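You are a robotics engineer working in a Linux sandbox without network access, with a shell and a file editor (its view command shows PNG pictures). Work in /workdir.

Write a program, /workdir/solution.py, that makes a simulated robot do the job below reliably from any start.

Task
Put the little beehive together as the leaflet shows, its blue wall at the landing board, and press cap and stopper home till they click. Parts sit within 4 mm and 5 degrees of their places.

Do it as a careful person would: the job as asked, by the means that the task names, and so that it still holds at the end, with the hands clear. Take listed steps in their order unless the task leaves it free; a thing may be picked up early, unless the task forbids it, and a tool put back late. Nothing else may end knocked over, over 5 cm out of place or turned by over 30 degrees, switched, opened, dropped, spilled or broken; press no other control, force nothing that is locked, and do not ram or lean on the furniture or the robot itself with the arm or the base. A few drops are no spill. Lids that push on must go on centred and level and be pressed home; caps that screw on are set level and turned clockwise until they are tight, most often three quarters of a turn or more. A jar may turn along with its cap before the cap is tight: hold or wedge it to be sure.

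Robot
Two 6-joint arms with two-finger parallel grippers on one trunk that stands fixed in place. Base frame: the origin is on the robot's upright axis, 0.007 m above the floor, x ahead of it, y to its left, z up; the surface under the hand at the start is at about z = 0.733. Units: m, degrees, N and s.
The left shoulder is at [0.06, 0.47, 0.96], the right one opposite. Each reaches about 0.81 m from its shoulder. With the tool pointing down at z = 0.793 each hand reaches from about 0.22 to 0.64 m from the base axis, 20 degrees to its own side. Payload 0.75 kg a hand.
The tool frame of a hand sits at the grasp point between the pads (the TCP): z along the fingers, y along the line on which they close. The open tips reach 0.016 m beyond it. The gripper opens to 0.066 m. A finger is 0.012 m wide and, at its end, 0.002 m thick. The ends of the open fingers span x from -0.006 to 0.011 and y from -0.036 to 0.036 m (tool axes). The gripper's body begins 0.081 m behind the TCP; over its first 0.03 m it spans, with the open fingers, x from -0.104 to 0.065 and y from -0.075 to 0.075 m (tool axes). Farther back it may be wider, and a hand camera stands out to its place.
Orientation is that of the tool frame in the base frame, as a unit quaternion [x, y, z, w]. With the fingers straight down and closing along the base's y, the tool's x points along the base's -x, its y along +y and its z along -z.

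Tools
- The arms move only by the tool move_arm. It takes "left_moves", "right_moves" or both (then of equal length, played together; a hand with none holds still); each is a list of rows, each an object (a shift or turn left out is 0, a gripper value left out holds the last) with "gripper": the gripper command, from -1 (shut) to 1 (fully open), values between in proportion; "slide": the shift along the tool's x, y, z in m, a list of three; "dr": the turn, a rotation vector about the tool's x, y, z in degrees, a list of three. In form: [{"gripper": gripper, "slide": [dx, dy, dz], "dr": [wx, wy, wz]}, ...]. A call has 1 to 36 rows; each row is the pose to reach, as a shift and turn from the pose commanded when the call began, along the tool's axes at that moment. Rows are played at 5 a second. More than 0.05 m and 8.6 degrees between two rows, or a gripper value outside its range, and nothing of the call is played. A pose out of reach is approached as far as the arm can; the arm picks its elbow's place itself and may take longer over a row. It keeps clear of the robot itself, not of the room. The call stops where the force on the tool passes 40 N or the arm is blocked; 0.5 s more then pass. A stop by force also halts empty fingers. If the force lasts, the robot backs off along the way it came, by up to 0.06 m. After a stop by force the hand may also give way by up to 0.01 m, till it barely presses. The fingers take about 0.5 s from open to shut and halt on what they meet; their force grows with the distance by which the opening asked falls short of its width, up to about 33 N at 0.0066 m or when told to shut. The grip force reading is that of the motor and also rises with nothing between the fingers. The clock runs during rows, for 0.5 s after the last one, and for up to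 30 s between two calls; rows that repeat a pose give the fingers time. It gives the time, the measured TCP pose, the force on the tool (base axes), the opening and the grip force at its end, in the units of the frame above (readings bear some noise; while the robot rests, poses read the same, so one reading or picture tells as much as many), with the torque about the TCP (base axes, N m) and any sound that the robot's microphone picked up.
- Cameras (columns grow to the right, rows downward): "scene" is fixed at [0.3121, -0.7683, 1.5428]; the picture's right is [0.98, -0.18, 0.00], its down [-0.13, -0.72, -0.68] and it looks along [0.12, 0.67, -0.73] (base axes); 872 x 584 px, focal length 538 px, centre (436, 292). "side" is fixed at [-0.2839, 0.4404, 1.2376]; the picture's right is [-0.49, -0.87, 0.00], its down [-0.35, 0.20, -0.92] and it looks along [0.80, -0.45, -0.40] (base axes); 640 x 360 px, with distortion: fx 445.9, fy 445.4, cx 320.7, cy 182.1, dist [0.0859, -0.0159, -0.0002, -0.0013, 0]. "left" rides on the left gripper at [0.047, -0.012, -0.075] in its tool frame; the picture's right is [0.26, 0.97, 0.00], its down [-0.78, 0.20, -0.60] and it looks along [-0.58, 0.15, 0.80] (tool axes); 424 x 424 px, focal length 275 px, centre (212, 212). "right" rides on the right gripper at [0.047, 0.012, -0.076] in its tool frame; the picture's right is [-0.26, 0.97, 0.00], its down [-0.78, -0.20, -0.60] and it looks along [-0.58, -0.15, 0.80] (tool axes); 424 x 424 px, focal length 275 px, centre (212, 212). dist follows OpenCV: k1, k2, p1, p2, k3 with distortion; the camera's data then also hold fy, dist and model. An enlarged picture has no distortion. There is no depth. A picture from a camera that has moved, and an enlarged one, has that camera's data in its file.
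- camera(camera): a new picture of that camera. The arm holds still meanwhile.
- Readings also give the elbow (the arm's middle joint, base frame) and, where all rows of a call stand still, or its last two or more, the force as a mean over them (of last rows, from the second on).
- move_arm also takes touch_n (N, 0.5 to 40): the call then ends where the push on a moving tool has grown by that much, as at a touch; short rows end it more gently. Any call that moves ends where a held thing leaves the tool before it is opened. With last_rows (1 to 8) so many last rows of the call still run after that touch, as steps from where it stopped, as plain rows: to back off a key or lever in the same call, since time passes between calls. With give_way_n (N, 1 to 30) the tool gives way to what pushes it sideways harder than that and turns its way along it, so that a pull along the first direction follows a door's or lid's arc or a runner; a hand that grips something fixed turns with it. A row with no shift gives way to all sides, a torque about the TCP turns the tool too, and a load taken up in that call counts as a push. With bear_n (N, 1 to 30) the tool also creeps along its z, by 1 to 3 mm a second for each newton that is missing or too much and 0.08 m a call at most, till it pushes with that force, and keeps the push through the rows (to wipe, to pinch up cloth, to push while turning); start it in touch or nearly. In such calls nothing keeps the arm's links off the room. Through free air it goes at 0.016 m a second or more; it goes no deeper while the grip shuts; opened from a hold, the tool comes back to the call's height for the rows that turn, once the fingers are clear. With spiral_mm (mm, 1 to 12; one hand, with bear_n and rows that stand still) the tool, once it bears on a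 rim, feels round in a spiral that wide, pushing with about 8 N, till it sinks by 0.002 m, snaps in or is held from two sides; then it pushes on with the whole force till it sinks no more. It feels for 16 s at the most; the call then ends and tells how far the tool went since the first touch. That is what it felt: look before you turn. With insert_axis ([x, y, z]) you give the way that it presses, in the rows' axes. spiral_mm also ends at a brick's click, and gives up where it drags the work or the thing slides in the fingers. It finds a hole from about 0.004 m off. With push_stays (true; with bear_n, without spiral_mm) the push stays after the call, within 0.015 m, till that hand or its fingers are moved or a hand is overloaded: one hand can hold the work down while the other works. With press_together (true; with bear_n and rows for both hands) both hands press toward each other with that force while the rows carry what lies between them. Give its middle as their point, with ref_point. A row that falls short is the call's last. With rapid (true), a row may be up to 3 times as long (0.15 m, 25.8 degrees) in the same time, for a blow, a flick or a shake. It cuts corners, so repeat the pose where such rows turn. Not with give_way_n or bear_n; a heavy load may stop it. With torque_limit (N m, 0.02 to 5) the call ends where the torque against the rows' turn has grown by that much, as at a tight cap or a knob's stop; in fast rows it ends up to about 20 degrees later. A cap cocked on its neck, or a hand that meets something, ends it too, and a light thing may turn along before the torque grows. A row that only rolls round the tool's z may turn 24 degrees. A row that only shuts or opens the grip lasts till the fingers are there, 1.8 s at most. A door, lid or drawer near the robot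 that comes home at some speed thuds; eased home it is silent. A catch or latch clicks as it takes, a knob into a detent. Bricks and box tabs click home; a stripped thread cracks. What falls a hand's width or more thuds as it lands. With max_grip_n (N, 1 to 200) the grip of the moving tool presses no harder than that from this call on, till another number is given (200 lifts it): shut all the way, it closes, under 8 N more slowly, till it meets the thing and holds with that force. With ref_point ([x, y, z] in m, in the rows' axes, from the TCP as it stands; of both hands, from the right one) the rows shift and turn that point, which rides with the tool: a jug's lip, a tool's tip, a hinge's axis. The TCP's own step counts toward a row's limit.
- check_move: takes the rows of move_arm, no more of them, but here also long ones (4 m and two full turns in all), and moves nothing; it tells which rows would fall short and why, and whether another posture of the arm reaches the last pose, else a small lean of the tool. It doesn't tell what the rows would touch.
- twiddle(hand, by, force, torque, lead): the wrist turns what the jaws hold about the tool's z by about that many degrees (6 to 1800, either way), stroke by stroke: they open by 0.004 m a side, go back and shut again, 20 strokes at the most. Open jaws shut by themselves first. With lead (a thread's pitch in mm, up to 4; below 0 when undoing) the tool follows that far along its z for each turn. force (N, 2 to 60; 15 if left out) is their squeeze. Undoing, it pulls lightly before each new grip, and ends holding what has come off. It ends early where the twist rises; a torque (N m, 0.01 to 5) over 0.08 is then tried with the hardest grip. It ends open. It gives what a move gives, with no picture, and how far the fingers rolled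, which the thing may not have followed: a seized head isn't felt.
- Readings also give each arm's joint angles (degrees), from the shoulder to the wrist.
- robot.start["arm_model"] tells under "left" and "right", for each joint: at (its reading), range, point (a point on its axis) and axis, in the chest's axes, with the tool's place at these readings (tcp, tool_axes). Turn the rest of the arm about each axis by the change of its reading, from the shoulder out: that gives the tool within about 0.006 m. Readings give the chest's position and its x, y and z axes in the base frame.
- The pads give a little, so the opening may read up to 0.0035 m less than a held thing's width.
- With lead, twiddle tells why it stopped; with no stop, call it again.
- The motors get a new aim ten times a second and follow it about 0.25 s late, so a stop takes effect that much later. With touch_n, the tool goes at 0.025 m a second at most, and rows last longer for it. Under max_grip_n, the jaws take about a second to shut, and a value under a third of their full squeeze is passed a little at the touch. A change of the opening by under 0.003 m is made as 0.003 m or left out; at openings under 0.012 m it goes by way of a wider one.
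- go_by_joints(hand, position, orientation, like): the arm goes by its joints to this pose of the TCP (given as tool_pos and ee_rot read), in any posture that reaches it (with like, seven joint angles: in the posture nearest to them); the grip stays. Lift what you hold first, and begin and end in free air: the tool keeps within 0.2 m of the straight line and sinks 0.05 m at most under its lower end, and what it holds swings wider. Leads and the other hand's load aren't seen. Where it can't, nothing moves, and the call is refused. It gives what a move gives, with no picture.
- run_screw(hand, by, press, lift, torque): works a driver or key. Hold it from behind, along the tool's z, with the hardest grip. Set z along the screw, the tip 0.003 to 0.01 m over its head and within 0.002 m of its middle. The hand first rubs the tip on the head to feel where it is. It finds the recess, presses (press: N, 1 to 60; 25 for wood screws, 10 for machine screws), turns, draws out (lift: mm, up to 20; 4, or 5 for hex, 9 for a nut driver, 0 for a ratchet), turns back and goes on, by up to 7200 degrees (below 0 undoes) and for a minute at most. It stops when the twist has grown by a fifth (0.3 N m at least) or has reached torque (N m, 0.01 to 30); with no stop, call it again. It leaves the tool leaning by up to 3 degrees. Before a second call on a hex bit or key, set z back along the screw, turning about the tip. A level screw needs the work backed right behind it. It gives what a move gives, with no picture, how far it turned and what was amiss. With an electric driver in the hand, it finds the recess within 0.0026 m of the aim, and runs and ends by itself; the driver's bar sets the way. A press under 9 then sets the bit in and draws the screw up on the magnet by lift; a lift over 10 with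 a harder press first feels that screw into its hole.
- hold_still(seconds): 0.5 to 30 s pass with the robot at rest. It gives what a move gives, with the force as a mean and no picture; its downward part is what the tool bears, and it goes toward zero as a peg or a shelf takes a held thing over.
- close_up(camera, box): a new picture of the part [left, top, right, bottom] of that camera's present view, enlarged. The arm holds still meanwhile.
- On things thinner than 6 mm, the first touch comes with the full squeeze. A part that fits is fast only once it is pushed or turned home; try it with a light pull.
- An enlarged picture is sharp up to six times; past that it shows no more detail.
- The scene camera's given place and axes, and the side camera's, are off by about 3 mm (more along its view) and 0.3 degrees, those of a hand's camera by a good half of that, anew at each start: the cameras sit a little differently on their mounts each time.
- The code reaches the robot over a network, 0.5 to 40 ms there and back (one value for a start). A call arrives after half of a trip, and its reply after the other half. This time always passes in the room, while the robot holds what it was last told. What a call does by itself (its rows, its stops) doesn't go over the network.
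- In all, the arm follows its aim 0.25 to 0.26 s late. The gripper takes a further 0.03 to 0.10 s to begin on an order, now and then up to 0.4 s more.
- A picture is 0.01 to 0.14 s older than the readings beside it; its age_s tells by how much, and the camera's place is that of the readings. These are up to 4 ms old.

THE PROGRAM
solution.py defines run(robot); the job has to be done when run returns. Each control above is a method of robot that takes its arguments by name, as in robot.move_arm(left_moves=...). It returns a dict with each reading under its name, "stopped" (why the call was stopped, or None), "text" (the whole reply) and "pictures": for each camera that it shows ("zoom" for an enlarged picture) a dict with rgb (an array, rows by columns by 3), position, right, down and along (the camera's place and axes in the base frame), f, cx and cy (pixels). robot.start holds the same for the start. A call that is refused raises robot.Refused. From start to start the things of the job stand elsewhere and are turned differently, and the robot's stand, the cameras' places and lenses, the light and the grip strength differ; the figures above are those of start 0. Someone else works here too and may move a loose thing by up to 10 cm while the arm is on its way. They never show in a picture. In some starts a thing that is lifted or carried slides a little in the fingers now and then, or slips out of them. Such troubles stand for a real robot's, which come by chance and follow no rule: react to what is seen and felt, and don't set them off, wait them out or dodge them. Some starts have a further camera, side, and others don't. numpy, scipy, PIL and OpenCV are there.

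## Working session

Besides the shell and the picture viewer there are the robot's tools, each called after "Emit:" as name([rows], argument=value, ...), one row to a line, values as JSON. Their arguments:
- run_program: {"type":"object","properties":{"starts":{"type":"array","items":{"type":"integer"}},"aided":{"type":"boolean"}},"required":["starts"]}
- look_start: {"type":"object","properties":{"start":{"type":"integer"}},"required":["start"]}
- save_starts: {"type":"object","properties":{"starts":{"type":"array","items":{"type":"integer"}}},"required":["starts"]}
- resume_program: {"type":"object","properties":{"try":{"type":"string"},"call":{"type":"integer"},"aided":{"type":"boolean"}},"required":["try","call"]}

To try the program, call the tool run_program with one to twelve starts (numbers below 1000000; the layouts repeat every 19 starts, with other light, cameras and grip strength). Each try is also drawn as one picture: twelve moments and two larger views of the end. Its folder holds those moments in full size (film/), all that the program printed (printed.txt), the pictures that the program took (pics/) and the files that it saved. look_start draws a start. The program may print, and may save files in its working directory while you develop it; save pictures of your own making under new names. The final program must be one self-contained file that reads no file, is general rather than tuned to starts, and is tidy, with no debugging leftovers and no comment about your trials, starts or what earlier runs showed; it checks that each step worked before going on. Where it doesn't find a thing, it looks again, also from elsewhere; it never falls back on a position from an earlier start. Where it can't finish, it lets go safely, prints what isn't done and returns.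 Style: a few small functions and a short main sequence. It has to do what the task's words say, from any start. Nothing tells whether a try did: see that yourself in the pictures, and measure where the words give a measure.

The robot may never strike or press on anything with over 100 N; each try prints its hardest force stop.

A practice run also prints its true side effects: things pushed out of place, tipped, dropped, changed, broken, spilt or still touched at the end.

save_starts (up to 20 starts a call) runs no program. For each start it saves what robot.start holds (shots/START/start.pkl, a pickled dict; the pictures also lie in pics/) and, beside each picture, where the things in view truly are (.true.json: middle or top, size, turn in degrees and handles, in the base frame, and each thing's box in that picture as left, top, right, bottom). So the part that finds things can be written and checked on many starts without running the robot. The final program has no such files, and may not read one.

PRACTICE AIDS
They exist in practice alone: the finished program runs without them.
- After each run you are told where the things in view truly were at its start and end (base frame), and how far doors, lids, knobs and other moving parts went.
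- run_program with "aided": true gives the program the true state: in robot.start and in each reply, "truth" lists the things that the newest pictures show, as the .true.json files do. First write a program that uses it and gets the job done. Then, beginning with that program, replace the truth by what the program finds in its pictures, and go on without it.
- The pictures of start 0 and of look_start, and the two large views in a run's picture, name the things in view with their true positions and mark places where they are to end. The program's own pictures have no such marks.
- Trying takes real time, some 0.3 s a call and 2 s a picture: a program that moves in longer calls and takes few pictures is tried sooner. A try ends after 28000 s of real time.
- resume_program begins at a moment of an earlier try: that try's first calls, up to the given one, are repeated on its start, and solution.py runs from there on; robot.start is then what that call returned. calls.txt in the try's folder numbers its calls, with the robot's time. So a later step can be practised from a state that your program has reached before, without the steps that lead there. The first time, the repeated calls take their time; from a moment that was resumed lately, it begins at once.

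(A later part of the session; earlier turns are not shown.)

```bash
cd /workdir && ls && wc -l src/*.py exp/*.py
```

```text
build.py
calib.py
dev.py
exp
fo.py
lay.py
lb.py
lg
lk.py
mock.py
mont.py
old
par
pics
runs
shots
solution.py
src
start0
t1.py
t2.py
t3.py
t4.py
t5.py
tm.py
tr.py
v
zo.py
   167 src/a_geometry.py
   100 src/b_parts.py
   210 src/c_vision.py
   127 src/d_kinematics.py
   174 src/e_arm.py
   144 src/f_bench.py
    66 src/g_ways.py
   181 src/h_finding.py
   187 src/i_grasps.py
   151 src/j_handling.py
   197 src/k_dragging.py
    47 exp/collect.py
   111 exp/devkit.py
    23 exp/drag.py
    41 exp/fric.py
    46 exp/obl.py
    19 exp/obl2.py
    14 exp/show.py
    26 exp/sing.py
    19 exp/sk.py
     5 exp/sv.py
  2055 total
```

```bash
cd /workdir && cat src/a_geometry.py src/b_parts.py
```

```text
"""Assembles the little beehive with two arms.

Every part is known as a few convex solids. Their edges are fitted to the pictures, which tells
where the parts and the hands truly are; grasps and ways are planned on the same solids.
"""
import functools
import itertools

import cv2
import numpy as np
from scipy.spatial import ConvexHull
from scipy.spatial.transform import Rotation

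MM = 0.001
DEG = np.pi / 180
UP = np.array([0.0, 0.0, 1.0])


class Trouble(Exception):
    """A step did not work out."""


# ---------------------------------------------------------------- poses

def pose(position=(0, 0, 0), rotation=None):
    T = np.eye(4)
    T[:3, 3] = position
    if rotation is not None:
        T[:3, :3] = rotation
    return T


def shift(x=0.0, y=0.0, z=0.0):
    """A translation given in millimetres."""
    return pose(np.array([x, y, z], float) * MM)


def turn(axis, degrees):
    i, j = {"x": (1, 2), "y": (2, 0), "z": (0, 1)}[axis]
    T = np.eye(4)
    T[i, i] = T[j, j] = np.cos(degrees * DEG)
    T[j, i] = np.sin(degrees * DEG)
    T[i, j] = -T[j, i]
    return T


def inv(T):
    return pose(-T[:3, :3].T @ T[:3, 3], T[:3, :3].T)


def apply(T, points):
    return np.asarray(points) @ T[:3, :3].T + T[:3, 3]


def rotvec(R):
    return Rotation.from_matrix(R).as_rotvec()


def motion(twist, pivot):
    """The rigid motion that turns about the pivot by twist[3:] and shifts by twist[:3]."""
    R = cv2.Rodrigues(np.asarray(twist[3:], float))[0]
    return pose(pivot + twist[:3] - R @ pivot, R)


def offset(A, B):
    """Shift and rotation vector, in base axes, that lead from pose A to pose B."""
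    return np.r_[B[:3, 3] - A[:3, 3], rotvec(B[:3, :3] @ A[:3, :3].T)]


def nudged(T, twist):
    return motion(np.asarray(twist, float), T[:3, 3]) @ T


def apart(A, B):
    """Distance in millimetres and angle in degrees between two poses."""
    d = offset(A, B)
    return np.linalg.norm(d[:3]) / MM, np.linalg.norm(d[3:]) / DEG


def line(A, B, mm, degrees):
    """Poses on the straight way from A to B, no farther apart than given."""
    n = int(max(np.divide(apart(A, B), (mm, degrees)))) + 1
    return [nudged(A, offset(A, B) * k / n) for k in range(1, n + 1)]


def unit(v):
    return v / (np.linalg.norm(v, axis=-1, keepdims=True) + 1e-12)


def heading(T):
    return np.arctan2(T[1, 0], T[0, 0]) / DEG


def grid(x, y, z):
    return list(itertools.product(*map(np.atleast_1d, (x, y, z))))


def around(points, reach):
    """The corners of a box that holds the points with so many millimetres to spare."""
    points = np.atleast_2d(points)
    return np.array(grid(*zip(points.min(0) - reach * MM, points.max(0) + reach * MM)))


# ---------------------------------------------------------------- solids

class Solid:
    """A convex solid of one colour, from corners in millimetres."""

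    def __init__(self, corners, paint):
        hull = ConvexHull(np.unique(np.round(np.array(corners, float), 9), axis=0) * MM)
        self.corners, self.paint = hull.points[hull.vertices], paint
        self.planes = hull.equations[np.unique(hull.equations.round(5) + 0.0, axis=0, return_index=True)[1]]

    def edge_points(self, step=1.5 * MM):
        """Rows of point, tangent, the two face normals and the length of edge it stands for."""
        on = np.abs(self.corners @ self.planes[:, :3].T + self.planes[:, 3]) < 1e-6
        rows = []
        for i, j in zip(*np.nonzero(np.triu(on.astype(int) @ on.T, 1) == 2)):
            a, b = self.corners[i], self.corners[j]
            length = np.linalg.norm(b - a)
            n = max(1, int(length / step))
            rest = np.r_[unit(b - a), self.planes[on[i] & on[j], :3].ravel(), length / n]
            rows.append(np.c_[a + np.outer((np.arange(n) + 0.5) / n, b - a), np.tile(rest, (n, 1))])
        return np.vstack(rows)


def box(x, y, z, paint, bevel=0.0):
    """A box; a single number is a half width, and the bevel takes off its top edges."""
    x, y, z = [(-v, v) if np.isscalar(v) else sorted(v) for v in (x, y, z)]
    b = np.broadcast_to(bevel, 4)
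    top = itertools.product((x[0] + b[0], x[1] - b[1]), (y[0] + b[2], y[1] - b[3]), z[1:])
    return Solid([*itertools.product(x, y, (z[0], z[1] - b.max())), *top], paint)


def disc(radius, z, paint, x=0.0, bevel=0.0, taper=0.0):
    """A cylinder; the bevel takes off its upper edge and the taper its lower one."""
    rings = [(radius - taper, z[0]), (radius, z[0] + taper), (radius, z[1] - bevel), (radius - bevel, z[1])]
    return Solid([(x + r * np.cos(a), r * np.sin(a), h) for r, h in rings
                  for a in np.arange(24) * 15 * DEG], paint)


class Shape:
    """A rigid set of solids."""

    def __init__(self, solids):
        self.solids = solids
        self.corners = np.vstack([s.corners for s in solids])
        self.low, self.high = self.corners.min(0), self.corners.max(0)
        self.middle, self.radius = (self.low + self.high) / 2, np.linalg.norm(self.high - self.low) / 2
        self.edges = np.vstack([s.edge_points() for s in solids])
        self.rank = np.arange(len(self.edges)) * 0.618034 % 1
        self.blocks = [((s.corners.max(0) + s.corners.min(0)) / 2, np.ptp(s.corners, axis=0) / 2) for s in solids]
        points = np.vstack([self.corners, self.edges[:, :3]])
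        points = points[np.argsort(-np.linalg.norm((points - self.middle) / (self.high - self.low), axis=1))]
        points = points[np.unique(np.floor((points - self.middle) / (14 * MM)), axis=0, return_index=True)[1]]
        self.balls = np.c_[points, np.zeros(len(points))]


class Body:
    """A shape at a pose in the base frame; its base is the body or the arm that bears it."""

    def __init__(self, name, shape, T, base=None):
        self.name, self.shape, self.T, self.base, self.home = name, shape, T, base, T

    @property
    def middle(self):
        return apply(self.T, self.shape.middle)
# ---------------------------------------------------------------- the parts (millimetres)

COLOURS = {  # brightness against the mat, log(red / green), log(blue / green), and their spreads
    "mat": (0.0, -0.10, -0.27, 0.5, 0.06, 0.08), "oak": (-0.1, 0.35, -0.50, 0.4, 0.08, 0.17),
    "pine": (0.3, 0.23, -0.40, 0.4, 0.07, 0.13), "blue": (-0.1, -0.22, 0.05, 0.4, 0.14, 0.11),
    "white": (0.4, 0.07, -0.13, 0.4, 0.07, 0.10), "brown": (-0.6, 0.31, -0.30, 0.35, 0.11, 0.12),
    "yellow": (0.0, 0.25, -1.2, 0.5, 0.12, 0.40), "green": (-0.1, -0.42, -0.42, 0.4, 0.18, 0.16),
    "red": (-0.3, 0.95, -0.18, 0.5, 0.40, 0.15), "pink": (0.1, 0.58, 0.11, 0.5, 0.20, 0.10),
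    "zinc": (0.3, 0.03, -0.04, 0.45, 0.08, 0.12), "black": (-1.0, 0.06, -0.06, 0.5, 0.10, 0.16),
    "mesh": (-0.1, 0.08, -0.12, 0.8, 0.08, 0.10), "hole": (-0.9, 0.05, -0.35, 0.6, 0.16, 0.25),
    "robot": (-0.7, 0.07, -0.10, 0.5, 0.08, 0.10),
}
PAINTS, HUES = list(COLOURS), np.float32(list(COLOURS.values()))
SIGNS = list(itertools.product((-1, 1), (-1, 1)))


def floor_shape():
    solids = [box(115, 77, (16, 30), "oak"), box(50, (-104, -77), (22, 30), "oak")]
    solids += [box((80 * s, 110 * s), 77, (0, 16), "oak") for s in (-1, 1)]
    post = (((92.9, 115), (54.9, 77)), ((87, 115), (68.2, 77)), ((106.2, 115), (49, 77)), ((87, 95.8), (49, 57.8)))
    solids += [box(np.multiply(x, sx), np.multiply(y, sy), (30, 135), "oak", 1.5) for sx, sy in SIGNS for x, y in post]
    return Shape(solids)


def long_wall_shape(paint, rail_top):
    """The notched ledge is on the +y side, the rails for a slide on the -y side."""
    solids = [box(92.5, 5, (0, 105), paint), box(86, (5, 13), (78.3, 86.8), "pine")]
    solids += [box((max(x - 7.5, -86), min(x + 7.5, 86)), (5, 13), (86.8, 93.6), "pine", 2)
               for x in 35 * (np.arange(6) - 2.5)]
    for s in (-1, 1):
        solids += [box((22.4 * s, 28.4 * s), (-13, -5), (20, rail_top), "zinc"),
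                   box((17 * s, 28.4 * s), (-13, -9), (20, rail_top), "zinc")]
    return Shape(solids)


def frame_shape():
    bars = [box(7.9, (40 * s, 46 * s), (0, 76.4), "pine") for s in (-1, 1)]
    return Shape([box(9.5, 56.5, (76.4, 85), "pine"), box(7.9, 46, (0, 6), "pine"), box(1.5, 40, (6, 76.4), "yellow"), *bars])


def feeder_shape():
    solids = [box(12, 46, (0, 3), "black")]
    for s in (-1, 1):
        solids += [box((9.5 * s, 12 * s), 46, (0, 85), "black"), box(12, (43 * s, 46 * s), (0, 85), "black"),
                   box(9.4, (46 * s, 56.5 * s), (76.4, 85), "black")]
    return Shape(solids)


def slide_shape(paint, *openings):
    return Shape([box(22, (-3, 0), (0, 80), paint), box(7.5, (-17.6, -3), (64, 79.7), paint),
                  *(box(x, (-3.02, 0.02), z, look) for x, z, look in openings)])


SHAPES = {
    "floor": floor_shape(),
    "blue wall": long_wall_shape("blue", 48),
    "white wall": long_wall_shape("white", 55),
    "end wall": Shape([box(54.5, 5, (0, 105), "pine", 1.5)]),
    "yellow slide": slide_shape("yellow", *((12, (z, z + 4), "hole") for z in (4, 10, 16))),
    "green slide": slide_shape("green", (15, (11, 47), "mesh")),
    "feeder": feeder_shape(),
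    "slab": Shape([box(7.6, 39, (0, 76), "white", 2)]),
    "frame": frame_shape(),
    "crown board": Shape([box(95, 48, (0, 4.7), "pine"), box(86, 57, (0, 4.7), "pine"),
                          box((13.2, 26.6), 25.7, (4.7, 22.7), "brown", 1),
                          disc(7, (4, 4.72), "mat", -17.5), disc(9.1, (4, 4.72), "mat", 70)]),
    "cage": Shape([disc(6.4, (0, 51.5), "yellow", taper=1.3), disc(13.1, (51.5, 62.3), "yellow"), disc(5.9, (62.3, 70), "yellow")]),
    "stopper": Shape([disc(8.8, (0, 4.7), "red", taper=1.1), disc(12.5, (4.7, 17.2), "red", bevel=1)]),
    "cap": Shape([disc(10.6, (0, 14), "pink", bevel=1)]),
    "roof": Shape([box(126, 88, (44.5, 47.5), "zinc"), box(123.3, 85.4, (0, 44.5), "blue"),
                   box(39.5, 7.6, (47.5, 67.3), "brown", 1)]),
    "wall rack": Shape([box(105.2, (-103.4, 65), (0, 20), "brown")]),
    "holder": Shape([box(100, 24.5, (0, 25.5), "brown"), box((62.5, 77.5), 7.5, (20, 25.52), "hole"),
                     *(box((x - 23, x + 23), 2.3, (20, 25.52), "hole") for x in (-68, 2))]),
    "frame rack": Shape([box((-244.3, 18), 58, (0, 20), "brown")]),
}
STOCK = {
    "wall rack": [("white wall", shift(0, 50.1, 6)), ("blue wall", shift(0, 0, 6)),
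                  ("end wall", shift(0, -46.3, 6)), ("end wall", shift(0, -88.2, 6))],
    "frame rack": [("slab", shift(0, 0, 6)), *(("frame", shift(-93.1 - 44.1 * k, 0, 6)) for k in range(4))],
}
LONG_WALL_PINCHES = [("y", 10, grid((-70, -35, 0, 35, 70), 0, 95) + grid((-78, 78), 0, (20, 60)))]
SLIDE_PINCHES = [("x", 15, grid(0, (-9, -12.5), 72)), ("x", 44, grid(0, -5.5, (45, 68)) + grid(0, -2.5, 74) + grid(0, -1.5, (12, 40))),
                 ("y", 3, grid((-15, 15), -1.5, (27, 54)))]
PINCHES = {  # the axis along which the fingers close, the width between them and the points between their tips
    "floor": [(axis, 28, grid((-101, 101), (-63, 63), 118)) for axis in "xy"],
    "blue wall": LONG_WALL_PINCHES, "white wall": LONG_WALL_PINCHES,
    "end wall": [("y", 10, grid((-40, -20, 0, 20, 40), 0, 90) + grid((-42, 42), 0, (24, 55)))],
    "yellow slide": SLIDE_PINCHES, "green slide": SLIDE_PINCHES,
    "feeder": [("x", 24, grid(0, (-34, -17, 0, 17, 34), 78) + grid(0, (-34, 34), (14, 45)))],
    "slab": [("x", 15.2, grid(0, (-27, -13, 0, 13, 27), 67.5) + grid(0, (-27, 27), (12, 38)))],
    "frame": [("x", 19, grid(0, (-40, -20, 0, 20, 40), 77)), ("x", 15.8, grid(0, (-39, 39), (12, 45)))],
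    "crown board": [("x", 13.4, grid(19.9, (-15, 0, 15), 12)), ("z", 4.7, grid((-60, -10), (-44, 44), 2.35))],
    "cage": [("round", 26.2, grid(0, 0, 57)), ("round", 12.8, grid(0, 0, 25))],
    "stopper": [("round", 25, grid(0, 0, 11))],
    "cap": [("round", 21.2, grid(0, 0, 7))],
    "roof": [("y", 15.2, grid((-28, -14, 0, 14, 28), 0, 55))],
}
HEFT = {"floor": 0, "blue wall": 1.2, "white wall": 1.2, "end wall": 0.7, "feeder": 0.7, "slab": 1.0, "frame": 0.5,
        "crown board": 0.7, "roof": 3.0}  # newtons; the other parts weigh next to nothing
```

```bash
cd /workdir && cat src/c_vision.py src/d_kinematics.py
```

```text
# ---------------------------------------------------------------- pictures

def tones(rgb):
    """Brightness and two hue coordinates, on a logarithmic scale."""
    r, g, b = np.moveaxis(np.log(np.asarray(rgb, np.float32) + 10), -1, 0)
    return np.stack([(r + g + b) / 3, r - g, b - g], -1)


class View:
    """A picture with the pose of its camera."""

    def __init__(self, picture, T=None):
        self.rgb, self.f = np.asarray(picture["rgb"]), picture["f"]
        axes = np.array([picture[k] for k in ("right", "down", "along")]).T
        self.T = pose(picture["position"], Rotation.from_matrix(axes).as_matrix()) if T is None else T
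        self.centre = np.array([picture["cx"], picture["cy"]]) - 0.5
        self.size = np.array(self.rgb.shape[1::-1])
        self.tones = tones(cv2.GaussianBlur(self.rgb.astype(np.float32), (0, 0), 0.8))

    def project(self, points):
        p = (points - self.T[:3, 3]) @ self.T[:3, :3]
        return self.centre + self.f * p[..., :2] / np.maximum(p[..., 2:], 1e-4), p[..., 2]

    def rays(self, pixels):
        """Directions in the base frame, one metre long along the camera's axis."""
        p = (pixels - self.centre) / self.f
        return p @ self.T[:3, :2].T + self.T[:3, 2]

    def shows(self, pixels, border=0):
        return ((pixels >= border) & (pixels <= self.size - 1 - border)).all(-1)

    def sample(self, pixels):
        return cv2.remap(self.tones, pixels.astype(np.float32), None, cv2.INTER_LINEAR, borderMode=cv2.BORDER_REPLICATE)

    def paints(self, pixels):
        """For a grid of pixels, how well each paint fits compared with the best one, from 0 to 1."""
        thinned = self.tones[::6, ::6]
        weight = likeness(thinned, 0) ** 2 + 1e-3
        tone = self.sample(pixels) - [np.average(thinned[..., 0], weights=weight), 0, 0]
        miss = (((tone[..., None, :] - HUES[:, :3]) / HUES[:, 3:]) ** 2).sum(-1)
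        return np.exp(-0.5 * (miss - np.minimum(miss.min(-1, keepdims=True), 6))).astype(np.float32)


def trace(view, pixels, bodies):
    """What each pixel should show: depth, index of the body, paint and surface normal."""
    n = len(pixels)
    depth, owner, paint, normal = np.full(n, 9.0), np.full(n, -1), np.zeros(n, int), np.zeros((n, 3))
    rays = view.rays(pixels)
    lines = unit(rays)
    for index, body in enumerate(bodies):
        away = body.middle - view.T[:3, 3]
        near = np.nonzero(away @ away - (lines @ away) ** 2 < body.shape.radius ** 2)[0]
        if not len(near):
            continue
        eye, local = apply(inv(body.T), view.T[:3, 3]), (rays[near] @ body.T[:3, :3]).T
        for solid in body.shape.solids:
            slope = solid.planes[:, :3] @ local + 1e-12
            t = -(solid.planes[:, :3] @ eye + solid.planes[:, 3])[:, None] / slope
            entries = np.where(slope < 0, t, -9.0)
            entry = entries.max(0)
            hit = (entry < np.where(slope > 0, t, 9.0).min(0)) & (entry > 0.01) & (entry < depth[near])
            if hit.any():
                at = near[hit]
                depth[at], owner[at], paint[at] = entry[hit], index, PAINTS.index(solid.paint)
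                normal[at] = solid.planes[entries[:, hit].argmax(0), :3] @ body.T[:3, :3].T
    return depth, owner, paint, normal


def facing_edges(view, body, spacing):
    """Points and tangents on the body's creases and outlines, about so many pixels apart."""
    e = body.shape.edges
    sight = unit(apply(inv(body.T), view.T[:3, 3]) - e[:, :3])
    a, b = (sight * e[:, 6:9]).sum(1), (sight * e[:, 9:12]).sum(1)
    crease = (np.minimum(a, b) > 0.1) & ((e[:, 6:9] * e[:, 9:12]).sum(1) < 0.8)
    points = apply(body.T, e[:, :3])
    pixels, depth = view.project(points)
    length = e[:, 12] * view.f / np.maximum(depth, 0.02) * np.linalg.norm(np.cross(sight, e[:, 3:6]), axis=1)
    keep = (crease | (a * b < 0)) & (depth > 0.02) & view.shows(pixels, 4) & (body.shape.rank < length / spacing)
    return points[keep], e[keep, 3:6] @ body.T[:3, :3].T


def visible_edges(view, bodies, others, spacing):
    """Edge points that nothing hides: point, pixel, normal, body index and the paint on both sides."""
    found = [facing_edges(view, body, spacing) for body in bodies]
    points, tangents = np.vstack([f[0] for f in found]), np.vstack([f[1] for f in found])
    index = np.repeat(np.arange(len(bodies)), [len(f[0]) for f in found])
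    pixels, depth = view.project(points)
    across = unit(view.project(points + 1e-4 * tangents)[0] - pixels) @ np.array([[0, 1], [-1, 0]])
    beside = np.vstack([pixels + k * across for k in (-0.1, 0.1, -2.5, 2.5)])
    far, owner, paint, normal = [a.reshape(4, len(points), *a.shape[1:])
                                 for a in trace(view, beside, [*bodies, *others])]
    seen = (far[:2].max(0) > depth - 0.7 * MM) & (owner[:2] == index).any(0)
    differ = ((paint[2] != paint[3]) | ((normal[2] * normal[3]).sum(1) < 0.9)
              | (np.abs(far[0] - far[1]) > 8 * MM))
    keep = seen & differ & (paint != PAINTS.index("robot")).all(0) & (owner[2:] == index).any(0)
    return points[keep], pixels[keep], across[keep], index[keep], paint[2:, keep], (owner[2:] == index)[:, keep]


def likeness(tone, paint):
    """How well colours agree with a paint, from 0 to 1."""
    return np.exp(-0.5 * (((tone[..., 1:] - HUES[paint, 1:3]) / HUES[paint, 4:]) ** 2).sum(-1))


def edge_peaks(view, pixels, across, paint, own, reach, count=5):
    """The likeliest edges along each normal, as offsets in pixels and weights."""
    steps = np.arange(-reach - 3, reach + 4)
    line = pixels[:, None] + steps[:, None] * across[:, None]
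    along = across[:, None, ::-1] * [1, -1]
    profile = sum(view.sample(line + k * along) for k in (-3, -1.5, 0, 1.5, 3)) / 5
    slope = np.linalg.norm((profile[:, 2:] - profile[:, :-2]) * np.float32([1, 1.5, 1]), axis=2)
    before, here, after = slope[:, 1:-3], slope[:, 2:-2], slope[:, 3:-1]
    weight = here ** 2 / (here ** 2 + 0.05 ** 2) * (0.6 + 0.4 * here / (here + 0.2))
    weight *= (here >= before) & (here > after)
    for side, tone in enumerate((profile[:, :-6], profile[:, 6:])):
        least = np.where(own[side], 0.05, 0.4)[:, None]
        weight *= least + (1 - least) * np.sqrt(likeness(tone, paint[side][:, None]))
    place = steps[3:-3] + np.clip(0.5 * (after - before) / (np.abs(2 * here - before - after) + 1e-6), -0.5, 0.5)
    best = np.argsort(-weight, axis=1)[:, :count]
    return np.take_along_axis(place, best, 1), np.take_along_axis(weight, best, 1)


# ---------------------------------------------------------------- fitting solids to pictures

def spread(mm, degrees, frame=None):
    """Independent shifts and turns along the axes of a frame, as the columns of a matrix."""
    sizes = np.r_[np.broadcast_to(mm, 3) * MM, np.broadcast_to(degrees, 3) * DEG]
    return (np.kron(np.eye(2), np.eye(3) if frame is None else frame[:3, :3]) * sizes)[:, sizes > 0]


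class Play:
    """How far a group of bodies and views may together lie from where they are thought to be."""

    def __init__(self, members, basis, pivot=None):
        self.members, self.basis = members, basis
        self.pivot = members[0].T[:3, 3].copy() if pivot is None else pivot
        self.amount, self.doubt = np.zeros(basis.shape[1]), basis @ basis.T

    def set(self, amount):
        M = motion(self.basis @ amount, self.pivot) @ inv(motion(self.basis @ self.amount, self.pivot))
        self.amount = amount
        for member in self.members:
            member.T = M @ member.T


def edge_evidence(view, bodies, plays, others, limit, spacing):
    """For each visible edge point: how the plays move it, the edges found near it and its blur."""
    points, pixels, across, index, paint, own = visible_edges(view, bodies, others, spacing)
    scale = view.f / view.project(points)[1]
    lean = ((pixels - view.centre) * across).sum(1) / view.f
    gain = (across @ view.T[:3, :2].T - np.outer(lean, view.T[:3, 2])) * scale[:, None]
    columns = []
    for play in plays:
        sign = np.array([b in play.members for b in bodies], float)[index] - (view in play.members)
        columns.append(np.c_[gain, np.cross(points - play.pivot, gain)] @ play.basis * sign[:, None])
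    J = np.hstack(columns)
    if not len(J):
        return J, np.zeros((0, 5)), np.zeros((0, 5)), scale, scale, index
    reach = int(np.clip(2.5 * np.percentile(np.linalg.norm(J, axis=1), 85), 4, limit))
    place, weight = edge_peaks(view, pixels, across, paint, own, reach)
    return J, place, weight, np.hypot(0.6, 0.25 * MM * scale), np.full(len(J), reach), index


def best_amounts(J, place, weight, blur, reach, current, draws):
    """Searches the plays' amounts that lay the edge points on found edges."""
    n, trust = J.shape[1], min(0.3, 60 / len(J))
    J, place, weight = J.astype(np.float32), place.astype(np.float32), weight.astype(np.float32)

    def pull(steps, width):
        miss = ((steps.astype(np.float32) @ J.T)[:, None] - place.T) / width.astype(np.float32)
        return weight.T * np.exp(-0.5 * np.minimum(miss * miss, 40))

    def merit(steps, width):
        return trust * np.log(0.1 + pull(steps, width).max(1)).sum(1) - 0.5 * ((current + steps) ** 2).sum(1)

    steps = np.zeros((1, n))
    if draws:
        size = min(1.0, np.median(reach / (np.linalg.norm(J, axis=1) + 1e-6)) / 2)
        trials = np.random.default_rng(0).normal(size=(draws, n)) * size
        steps = np.vstack([steps, trials[np.argsort(-merit(trials, np.maximum(blur, reach / 7)))[:draws // 16]]])
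    for part in (5, 7, 10, 14, 20, 30, 60, 60):
        width = np.maximum(blur, reach / part)
        share = pull(steps, width)
        share /= (share.sum(1, keepdims=True) + 0.1) * np.float32(width ** 2 / trust)
        stiffness = (J.T * share.sum(1)[:, None]) @ J + np.eye(n)
        steps = np.linalg.solve(stiffness, ((share * place.T).sum(1) @ J - current)[..., None])[..., 0]
    k = np.argmax(merit(steps, 1.5 * blur))
    return current + steps[k], np.linalg.inv(stiffness[k]), pull(steps[k:k + 1], 1.5 * blur)[0].max(0)


def fit(views, bodies, plays, others=(), limits=(36, 12, 5), spacing=7):
    """Moves the plays till the bodies' edges lie on those in the views.

    Gives, for each body, the share of its edge points that the pictures bear out, and their number.
    """
    support = {body: (0.0, 0) for body in bodies}
    for limit in limits:
        found = [edge_evidence(view, bodies, plays, others, limit, spacing) for view in views]
        *evidence, index = [np.concatenate(column) for column in zip(*found)]
        if len(index) < 8:
            break
        current = np.concatenate([play.amount for play in plays])
        amounts, doubt, borne = best_amounts(*evidence, current, 6 * limit if limit > 8 else 0)
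        for play in plays:
            n = len(play.amount)
            play.set(amounts[:n])
            play.doubt = play.basis @ doubt[:n, :n] @ play.basis.T
            amounts, doubt = amounts[n:], doubt[n:, n:]
        support = {b: (borne[index == k].sum() / max((index == k).sum(), 1), (index == k).sum())
                   for k, b in enumerate(bodies)}
    return support
# ---------------------------------------------------------------- kinematics

UPPER_ARM, FOREARM, HAND_LENGTH, CRANK = 0.3059, 0.3, 0.1998, 11.31 * DEG
LIMITS = np.array([[-175, -104, 11.31, -175, -105, -175], [175, 70, 178, 175, 126, 175]]) * DEG
STIFFNESS = np.array([150, 265, 230, 45, 50, 15])  # N m per radian


def about(axis, angles):
    """A stack of rotations about one axis."""
    i, j = {"y": (2, 0), "z": (0, 1)}[axis]
    R = np.broadcast_to(np.eye(3), np.shape(angles) + (3, 3)).copy()
    R[..., i, i] = R[..., j, j] = np.cos(angles)
    R[..., j, i] = np.sin(angles)
    R[..., i, j] = -R[..., j, i]
    return R


def forward(shoulder, q):
    """Tool poses, elbows and wrists for a stack of joint angles."""
    q = np.moveaxis(np.asarray(q), -1, 0)
    waist = about("z", q[0])
    elbow = shoulder + UPPER_ARM * (waist @ about("y", q[1] + CRANK))[..., 2]
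    forearm = waist @ about("y", q[1] + q[2])
    wrist = elbow + FOREARM * forearm[..., 2]
    T = np.broadcast_to(np.eye(4), q.shape[1:] + (4, 4)).copy()
    T[..., :3, :3] = forearm @ about("z", q[3]) @ about("y", q[4]) @ about("z", q[5])
    T[..., :3, 3] = wrist + HAND_LENGTH * T[..., :3, 2]
    return T, elbow, wrist


def backward(shoulder, T):
    """Joint angles, elbow up, for a stack of tool poses; an elbow at its limit means out of reach."""
    w = T[..., :3, 3] - HAND_LENGTH * T[..., :3, 2] - shoulder
    span = (w * w).sum(-1)
    bend = np.arccos(np.clip((span - UPPER_ARM ** 2 - FOREARM ** 2) / (2 * UPPER_ARM * FOREARM), -1, 1))
    q0 = np.arctan2(w[..., 1], w[..., 0])
    q1 = (np.arctan2(np.hypot(w[..., 0], w[..., 1]), w[..., 2]) - CRANK
          - np.arctan2(FOREARM * np.sin(bend), UPPER_ARM + FOREARM * np.cos(bend)))
    R = np.swapaxes(about("z", q0) @ about("y", q1 + bend + CRANK), -1, -2) @ T[..., :3, :3]
    return np.stack([q0, q1, bend + CRANK, np.arctan2(R[..., 1, 2], R[..., 0, 2]),
                     np.arccos(np.clip(R[..., 2, 2], -1, 1)), np.arctan2(R[..., 2, 1], -R[..., 2, 0])], -1)


def jacobian(shoulder, q):
    T = forward(shoulder, np.vstack([q, q + 1e-5 * np.eye(6)]))[0]
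    return np.array([offset(T[0], moved) for moved in T[1:]]).T / 1e-5


def strain(q):
    """How awkward postures are; infinite for those that the arm cannot or should not take."""
    d = q / DEG
    allowed = (((q > LIMITS[0] + 3 * DEG) & (q < LIMITS[1] - 3 * DEG)).all(-1) & (d[..., 2] > 29)
               & (d[..., 2] < 162) & (d[..., 4] > 15) & (np.abs(d[..., 3]) < 135) & (np.abs(d[..., 0]) < 110))
    cost = ((np.maximum(55 - d[..., 2], 0) / 20) ** 2 + (np.maximum(35 - d[..., 4], 0) / 15) ** 2
            + (np.maximum(d[..., 1] - 60, 0) / 6) ** 2 + (np.maximum(d[..., 4] - 112, 0) / 8) ** 2
            + (np.maximum(np.abs(d[..., 5]) - 155, 0) / 12) ** 2 + (d[..., 3] / 200) ** 2 + (d[..., 5] / 400) ** 2)
    return np.where(allowed, cost, np.inf)


# ---------------------------------------------------------------- the robot's own shape (millimetres)

def finger_tip(sign, half_gap, paint):
    sections = ((16.5, (-1.9, 8.0), (0, 1.3)), (-27.5, (-17.6, 16.8), (4.3, 21.1)))
    return Solid([(x, sign * (half_gap + y), z) for z, xs, ys in sections for x in xs for y in ys], paint)


def finger_root(sign, half_gap):
    sections = ((-27, (-18, 17), (4, 21.5)), (-45, (-24, 28), (5, 25)), (-72, (-20, 22), (5, 25)))
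    return Solid([(x, sign * (half_gap + y), z) for z, xs, ys in sections for x in xs for y in ys], "robot")


OPEN_FINGERS = Shape([part for s in (-1, 1) for part in (finger_tip(s, 33, "black"), finger_root(s, 33))])
FINGERS = {s: Shape([finger_tip(s, 0, "robot"), finger_root(s, 0)]) for s in (-1, 1)}
PALM = Shape([box(18, 76, (-100, -73), "robot"), box((-38, 22), 40, (-225, -100), "robot"),
              box((18, 65), 22, (-95, -70), "robot"), box((-114, -38), 25, (-135, -90), "robot")])
LINK = Shape([box(30, 30, (-30, 330), "robot")])
PINCH = np.array([3.0, 0.0, 15.0])
FINGER_BALLS = np.array([(x, y, z, r) for z, r, y, xs in (
    (15, 1.5, 0.9, (-0.5, 6.5)), (10, 2, 2.4, (-2, 7)), (4, 3, 4.1, (-3.5, 2, 7.5)), (-3, 4, 6, (-5, 1.5, 8)),
    (-11, 6, 8.2, (-6, 1, 8)), (-21, 8, 11, (-8, 8)), (-33, 11, 13.5, (-10, 10)), (-47, 13, 15, (-14, 0, 16)),
    (-64, 14, 15, (-9, 9))) for x in xs])
PALM_BALLS = np.array([(0, y, -87, 24) for y in range(-63, 64, 21)] + [
    (32, 0, -86, 22), (52, -11, -82, 18), (52, 11, -82, 18), (-10, 0, -120, 42), (-8, 0, -160, 48), (0, 0, -200, 52),
    (-55, 0, -118, 24), (-82, -8, -114, 27), (-82, 8, -114, 27), (-97, -8, -108, 26), (-97, 8, -108, 26)])


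def hand_balls(gap):
    """Balls (x, y, z, radius) that cover the hand, in the tool frame."""
    finger = FINGER_BALLS + [0, gap / 2, 0, 0]
    return np.vstack([finger, finger * [1, -1, 1, 1], PALM_BALLS]) * MM


def placed(T, balls):
    """Balls carried to each of a stack of poses."""
    centres = balls[..., :3] @ np.swapaxes(T[..., :3, :3], -1, -2) + T[..., None, :3, 3]
    return np.concatenate([centres, np.broadcast_to(balls[..., 3:], centres.shape[:-1] + (1,))], -1)


def arm_balls(shoulder, q, hand):
    """Balls that cover the whole arm, for a stack of postures."""
    T, elbow, wrist = forward(shoulder, q)
    share = np.linspace(0, 0.85, 6)[:, None]
    links = np.concatenate([elbow[:, None] + share * (end - elbow)[:, None] for end in (wrist, shoulder)], 1)
    return np.concatenate([placed(T, hand), np.concatenate([links, np.full_like(links[..., :1], 0.045)], -1)], 1)


def room(balls, bodies, enough=0.05):
    """For each set of balls, the least distance to the bodies."""
    flat = balls.reshape(-1, 4)
    least = np.full(len(flat), enough)
    for body in bodies:
        shape = body.shape
        local = (flat[:, :3] - body.T[:3, 3]) @ body.T[:3, :3]
        near = np.nonzero((np.abs(local - shape.middle) - (shape.high - shape.middle)).max(1) < flat[:, 3] + enough)[0]
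        local, radius, best = local[near], flat[near, 3], least[near]
        for middle, half in shape.blocks if len(near) else ():
            d = np.abs(local - middle) - half
            best = np.minimum(best, np.linalg.norm(np.maximum(d, 0), axis=1) + np.minimum(d.max(1), 0) - radius)
        least[near] = best
    return least.reshape(balls.shape[:-1]).min(-1)


def room_between(a, b):
    """The least distance between sets of balls."""
    p, q = a[..., :3], b[..., :3]
    square = (p * p).sum(-1)[..., :, None] + (q * q).sum(-1)[..., None, :] - 2 * p @ np.swapaxes(q, -1, -2)
    return (np.sqrt(np.abs(square)) - a[..., :, None, 3] - b[..., None, :, 3]).min((-1, -2))
```

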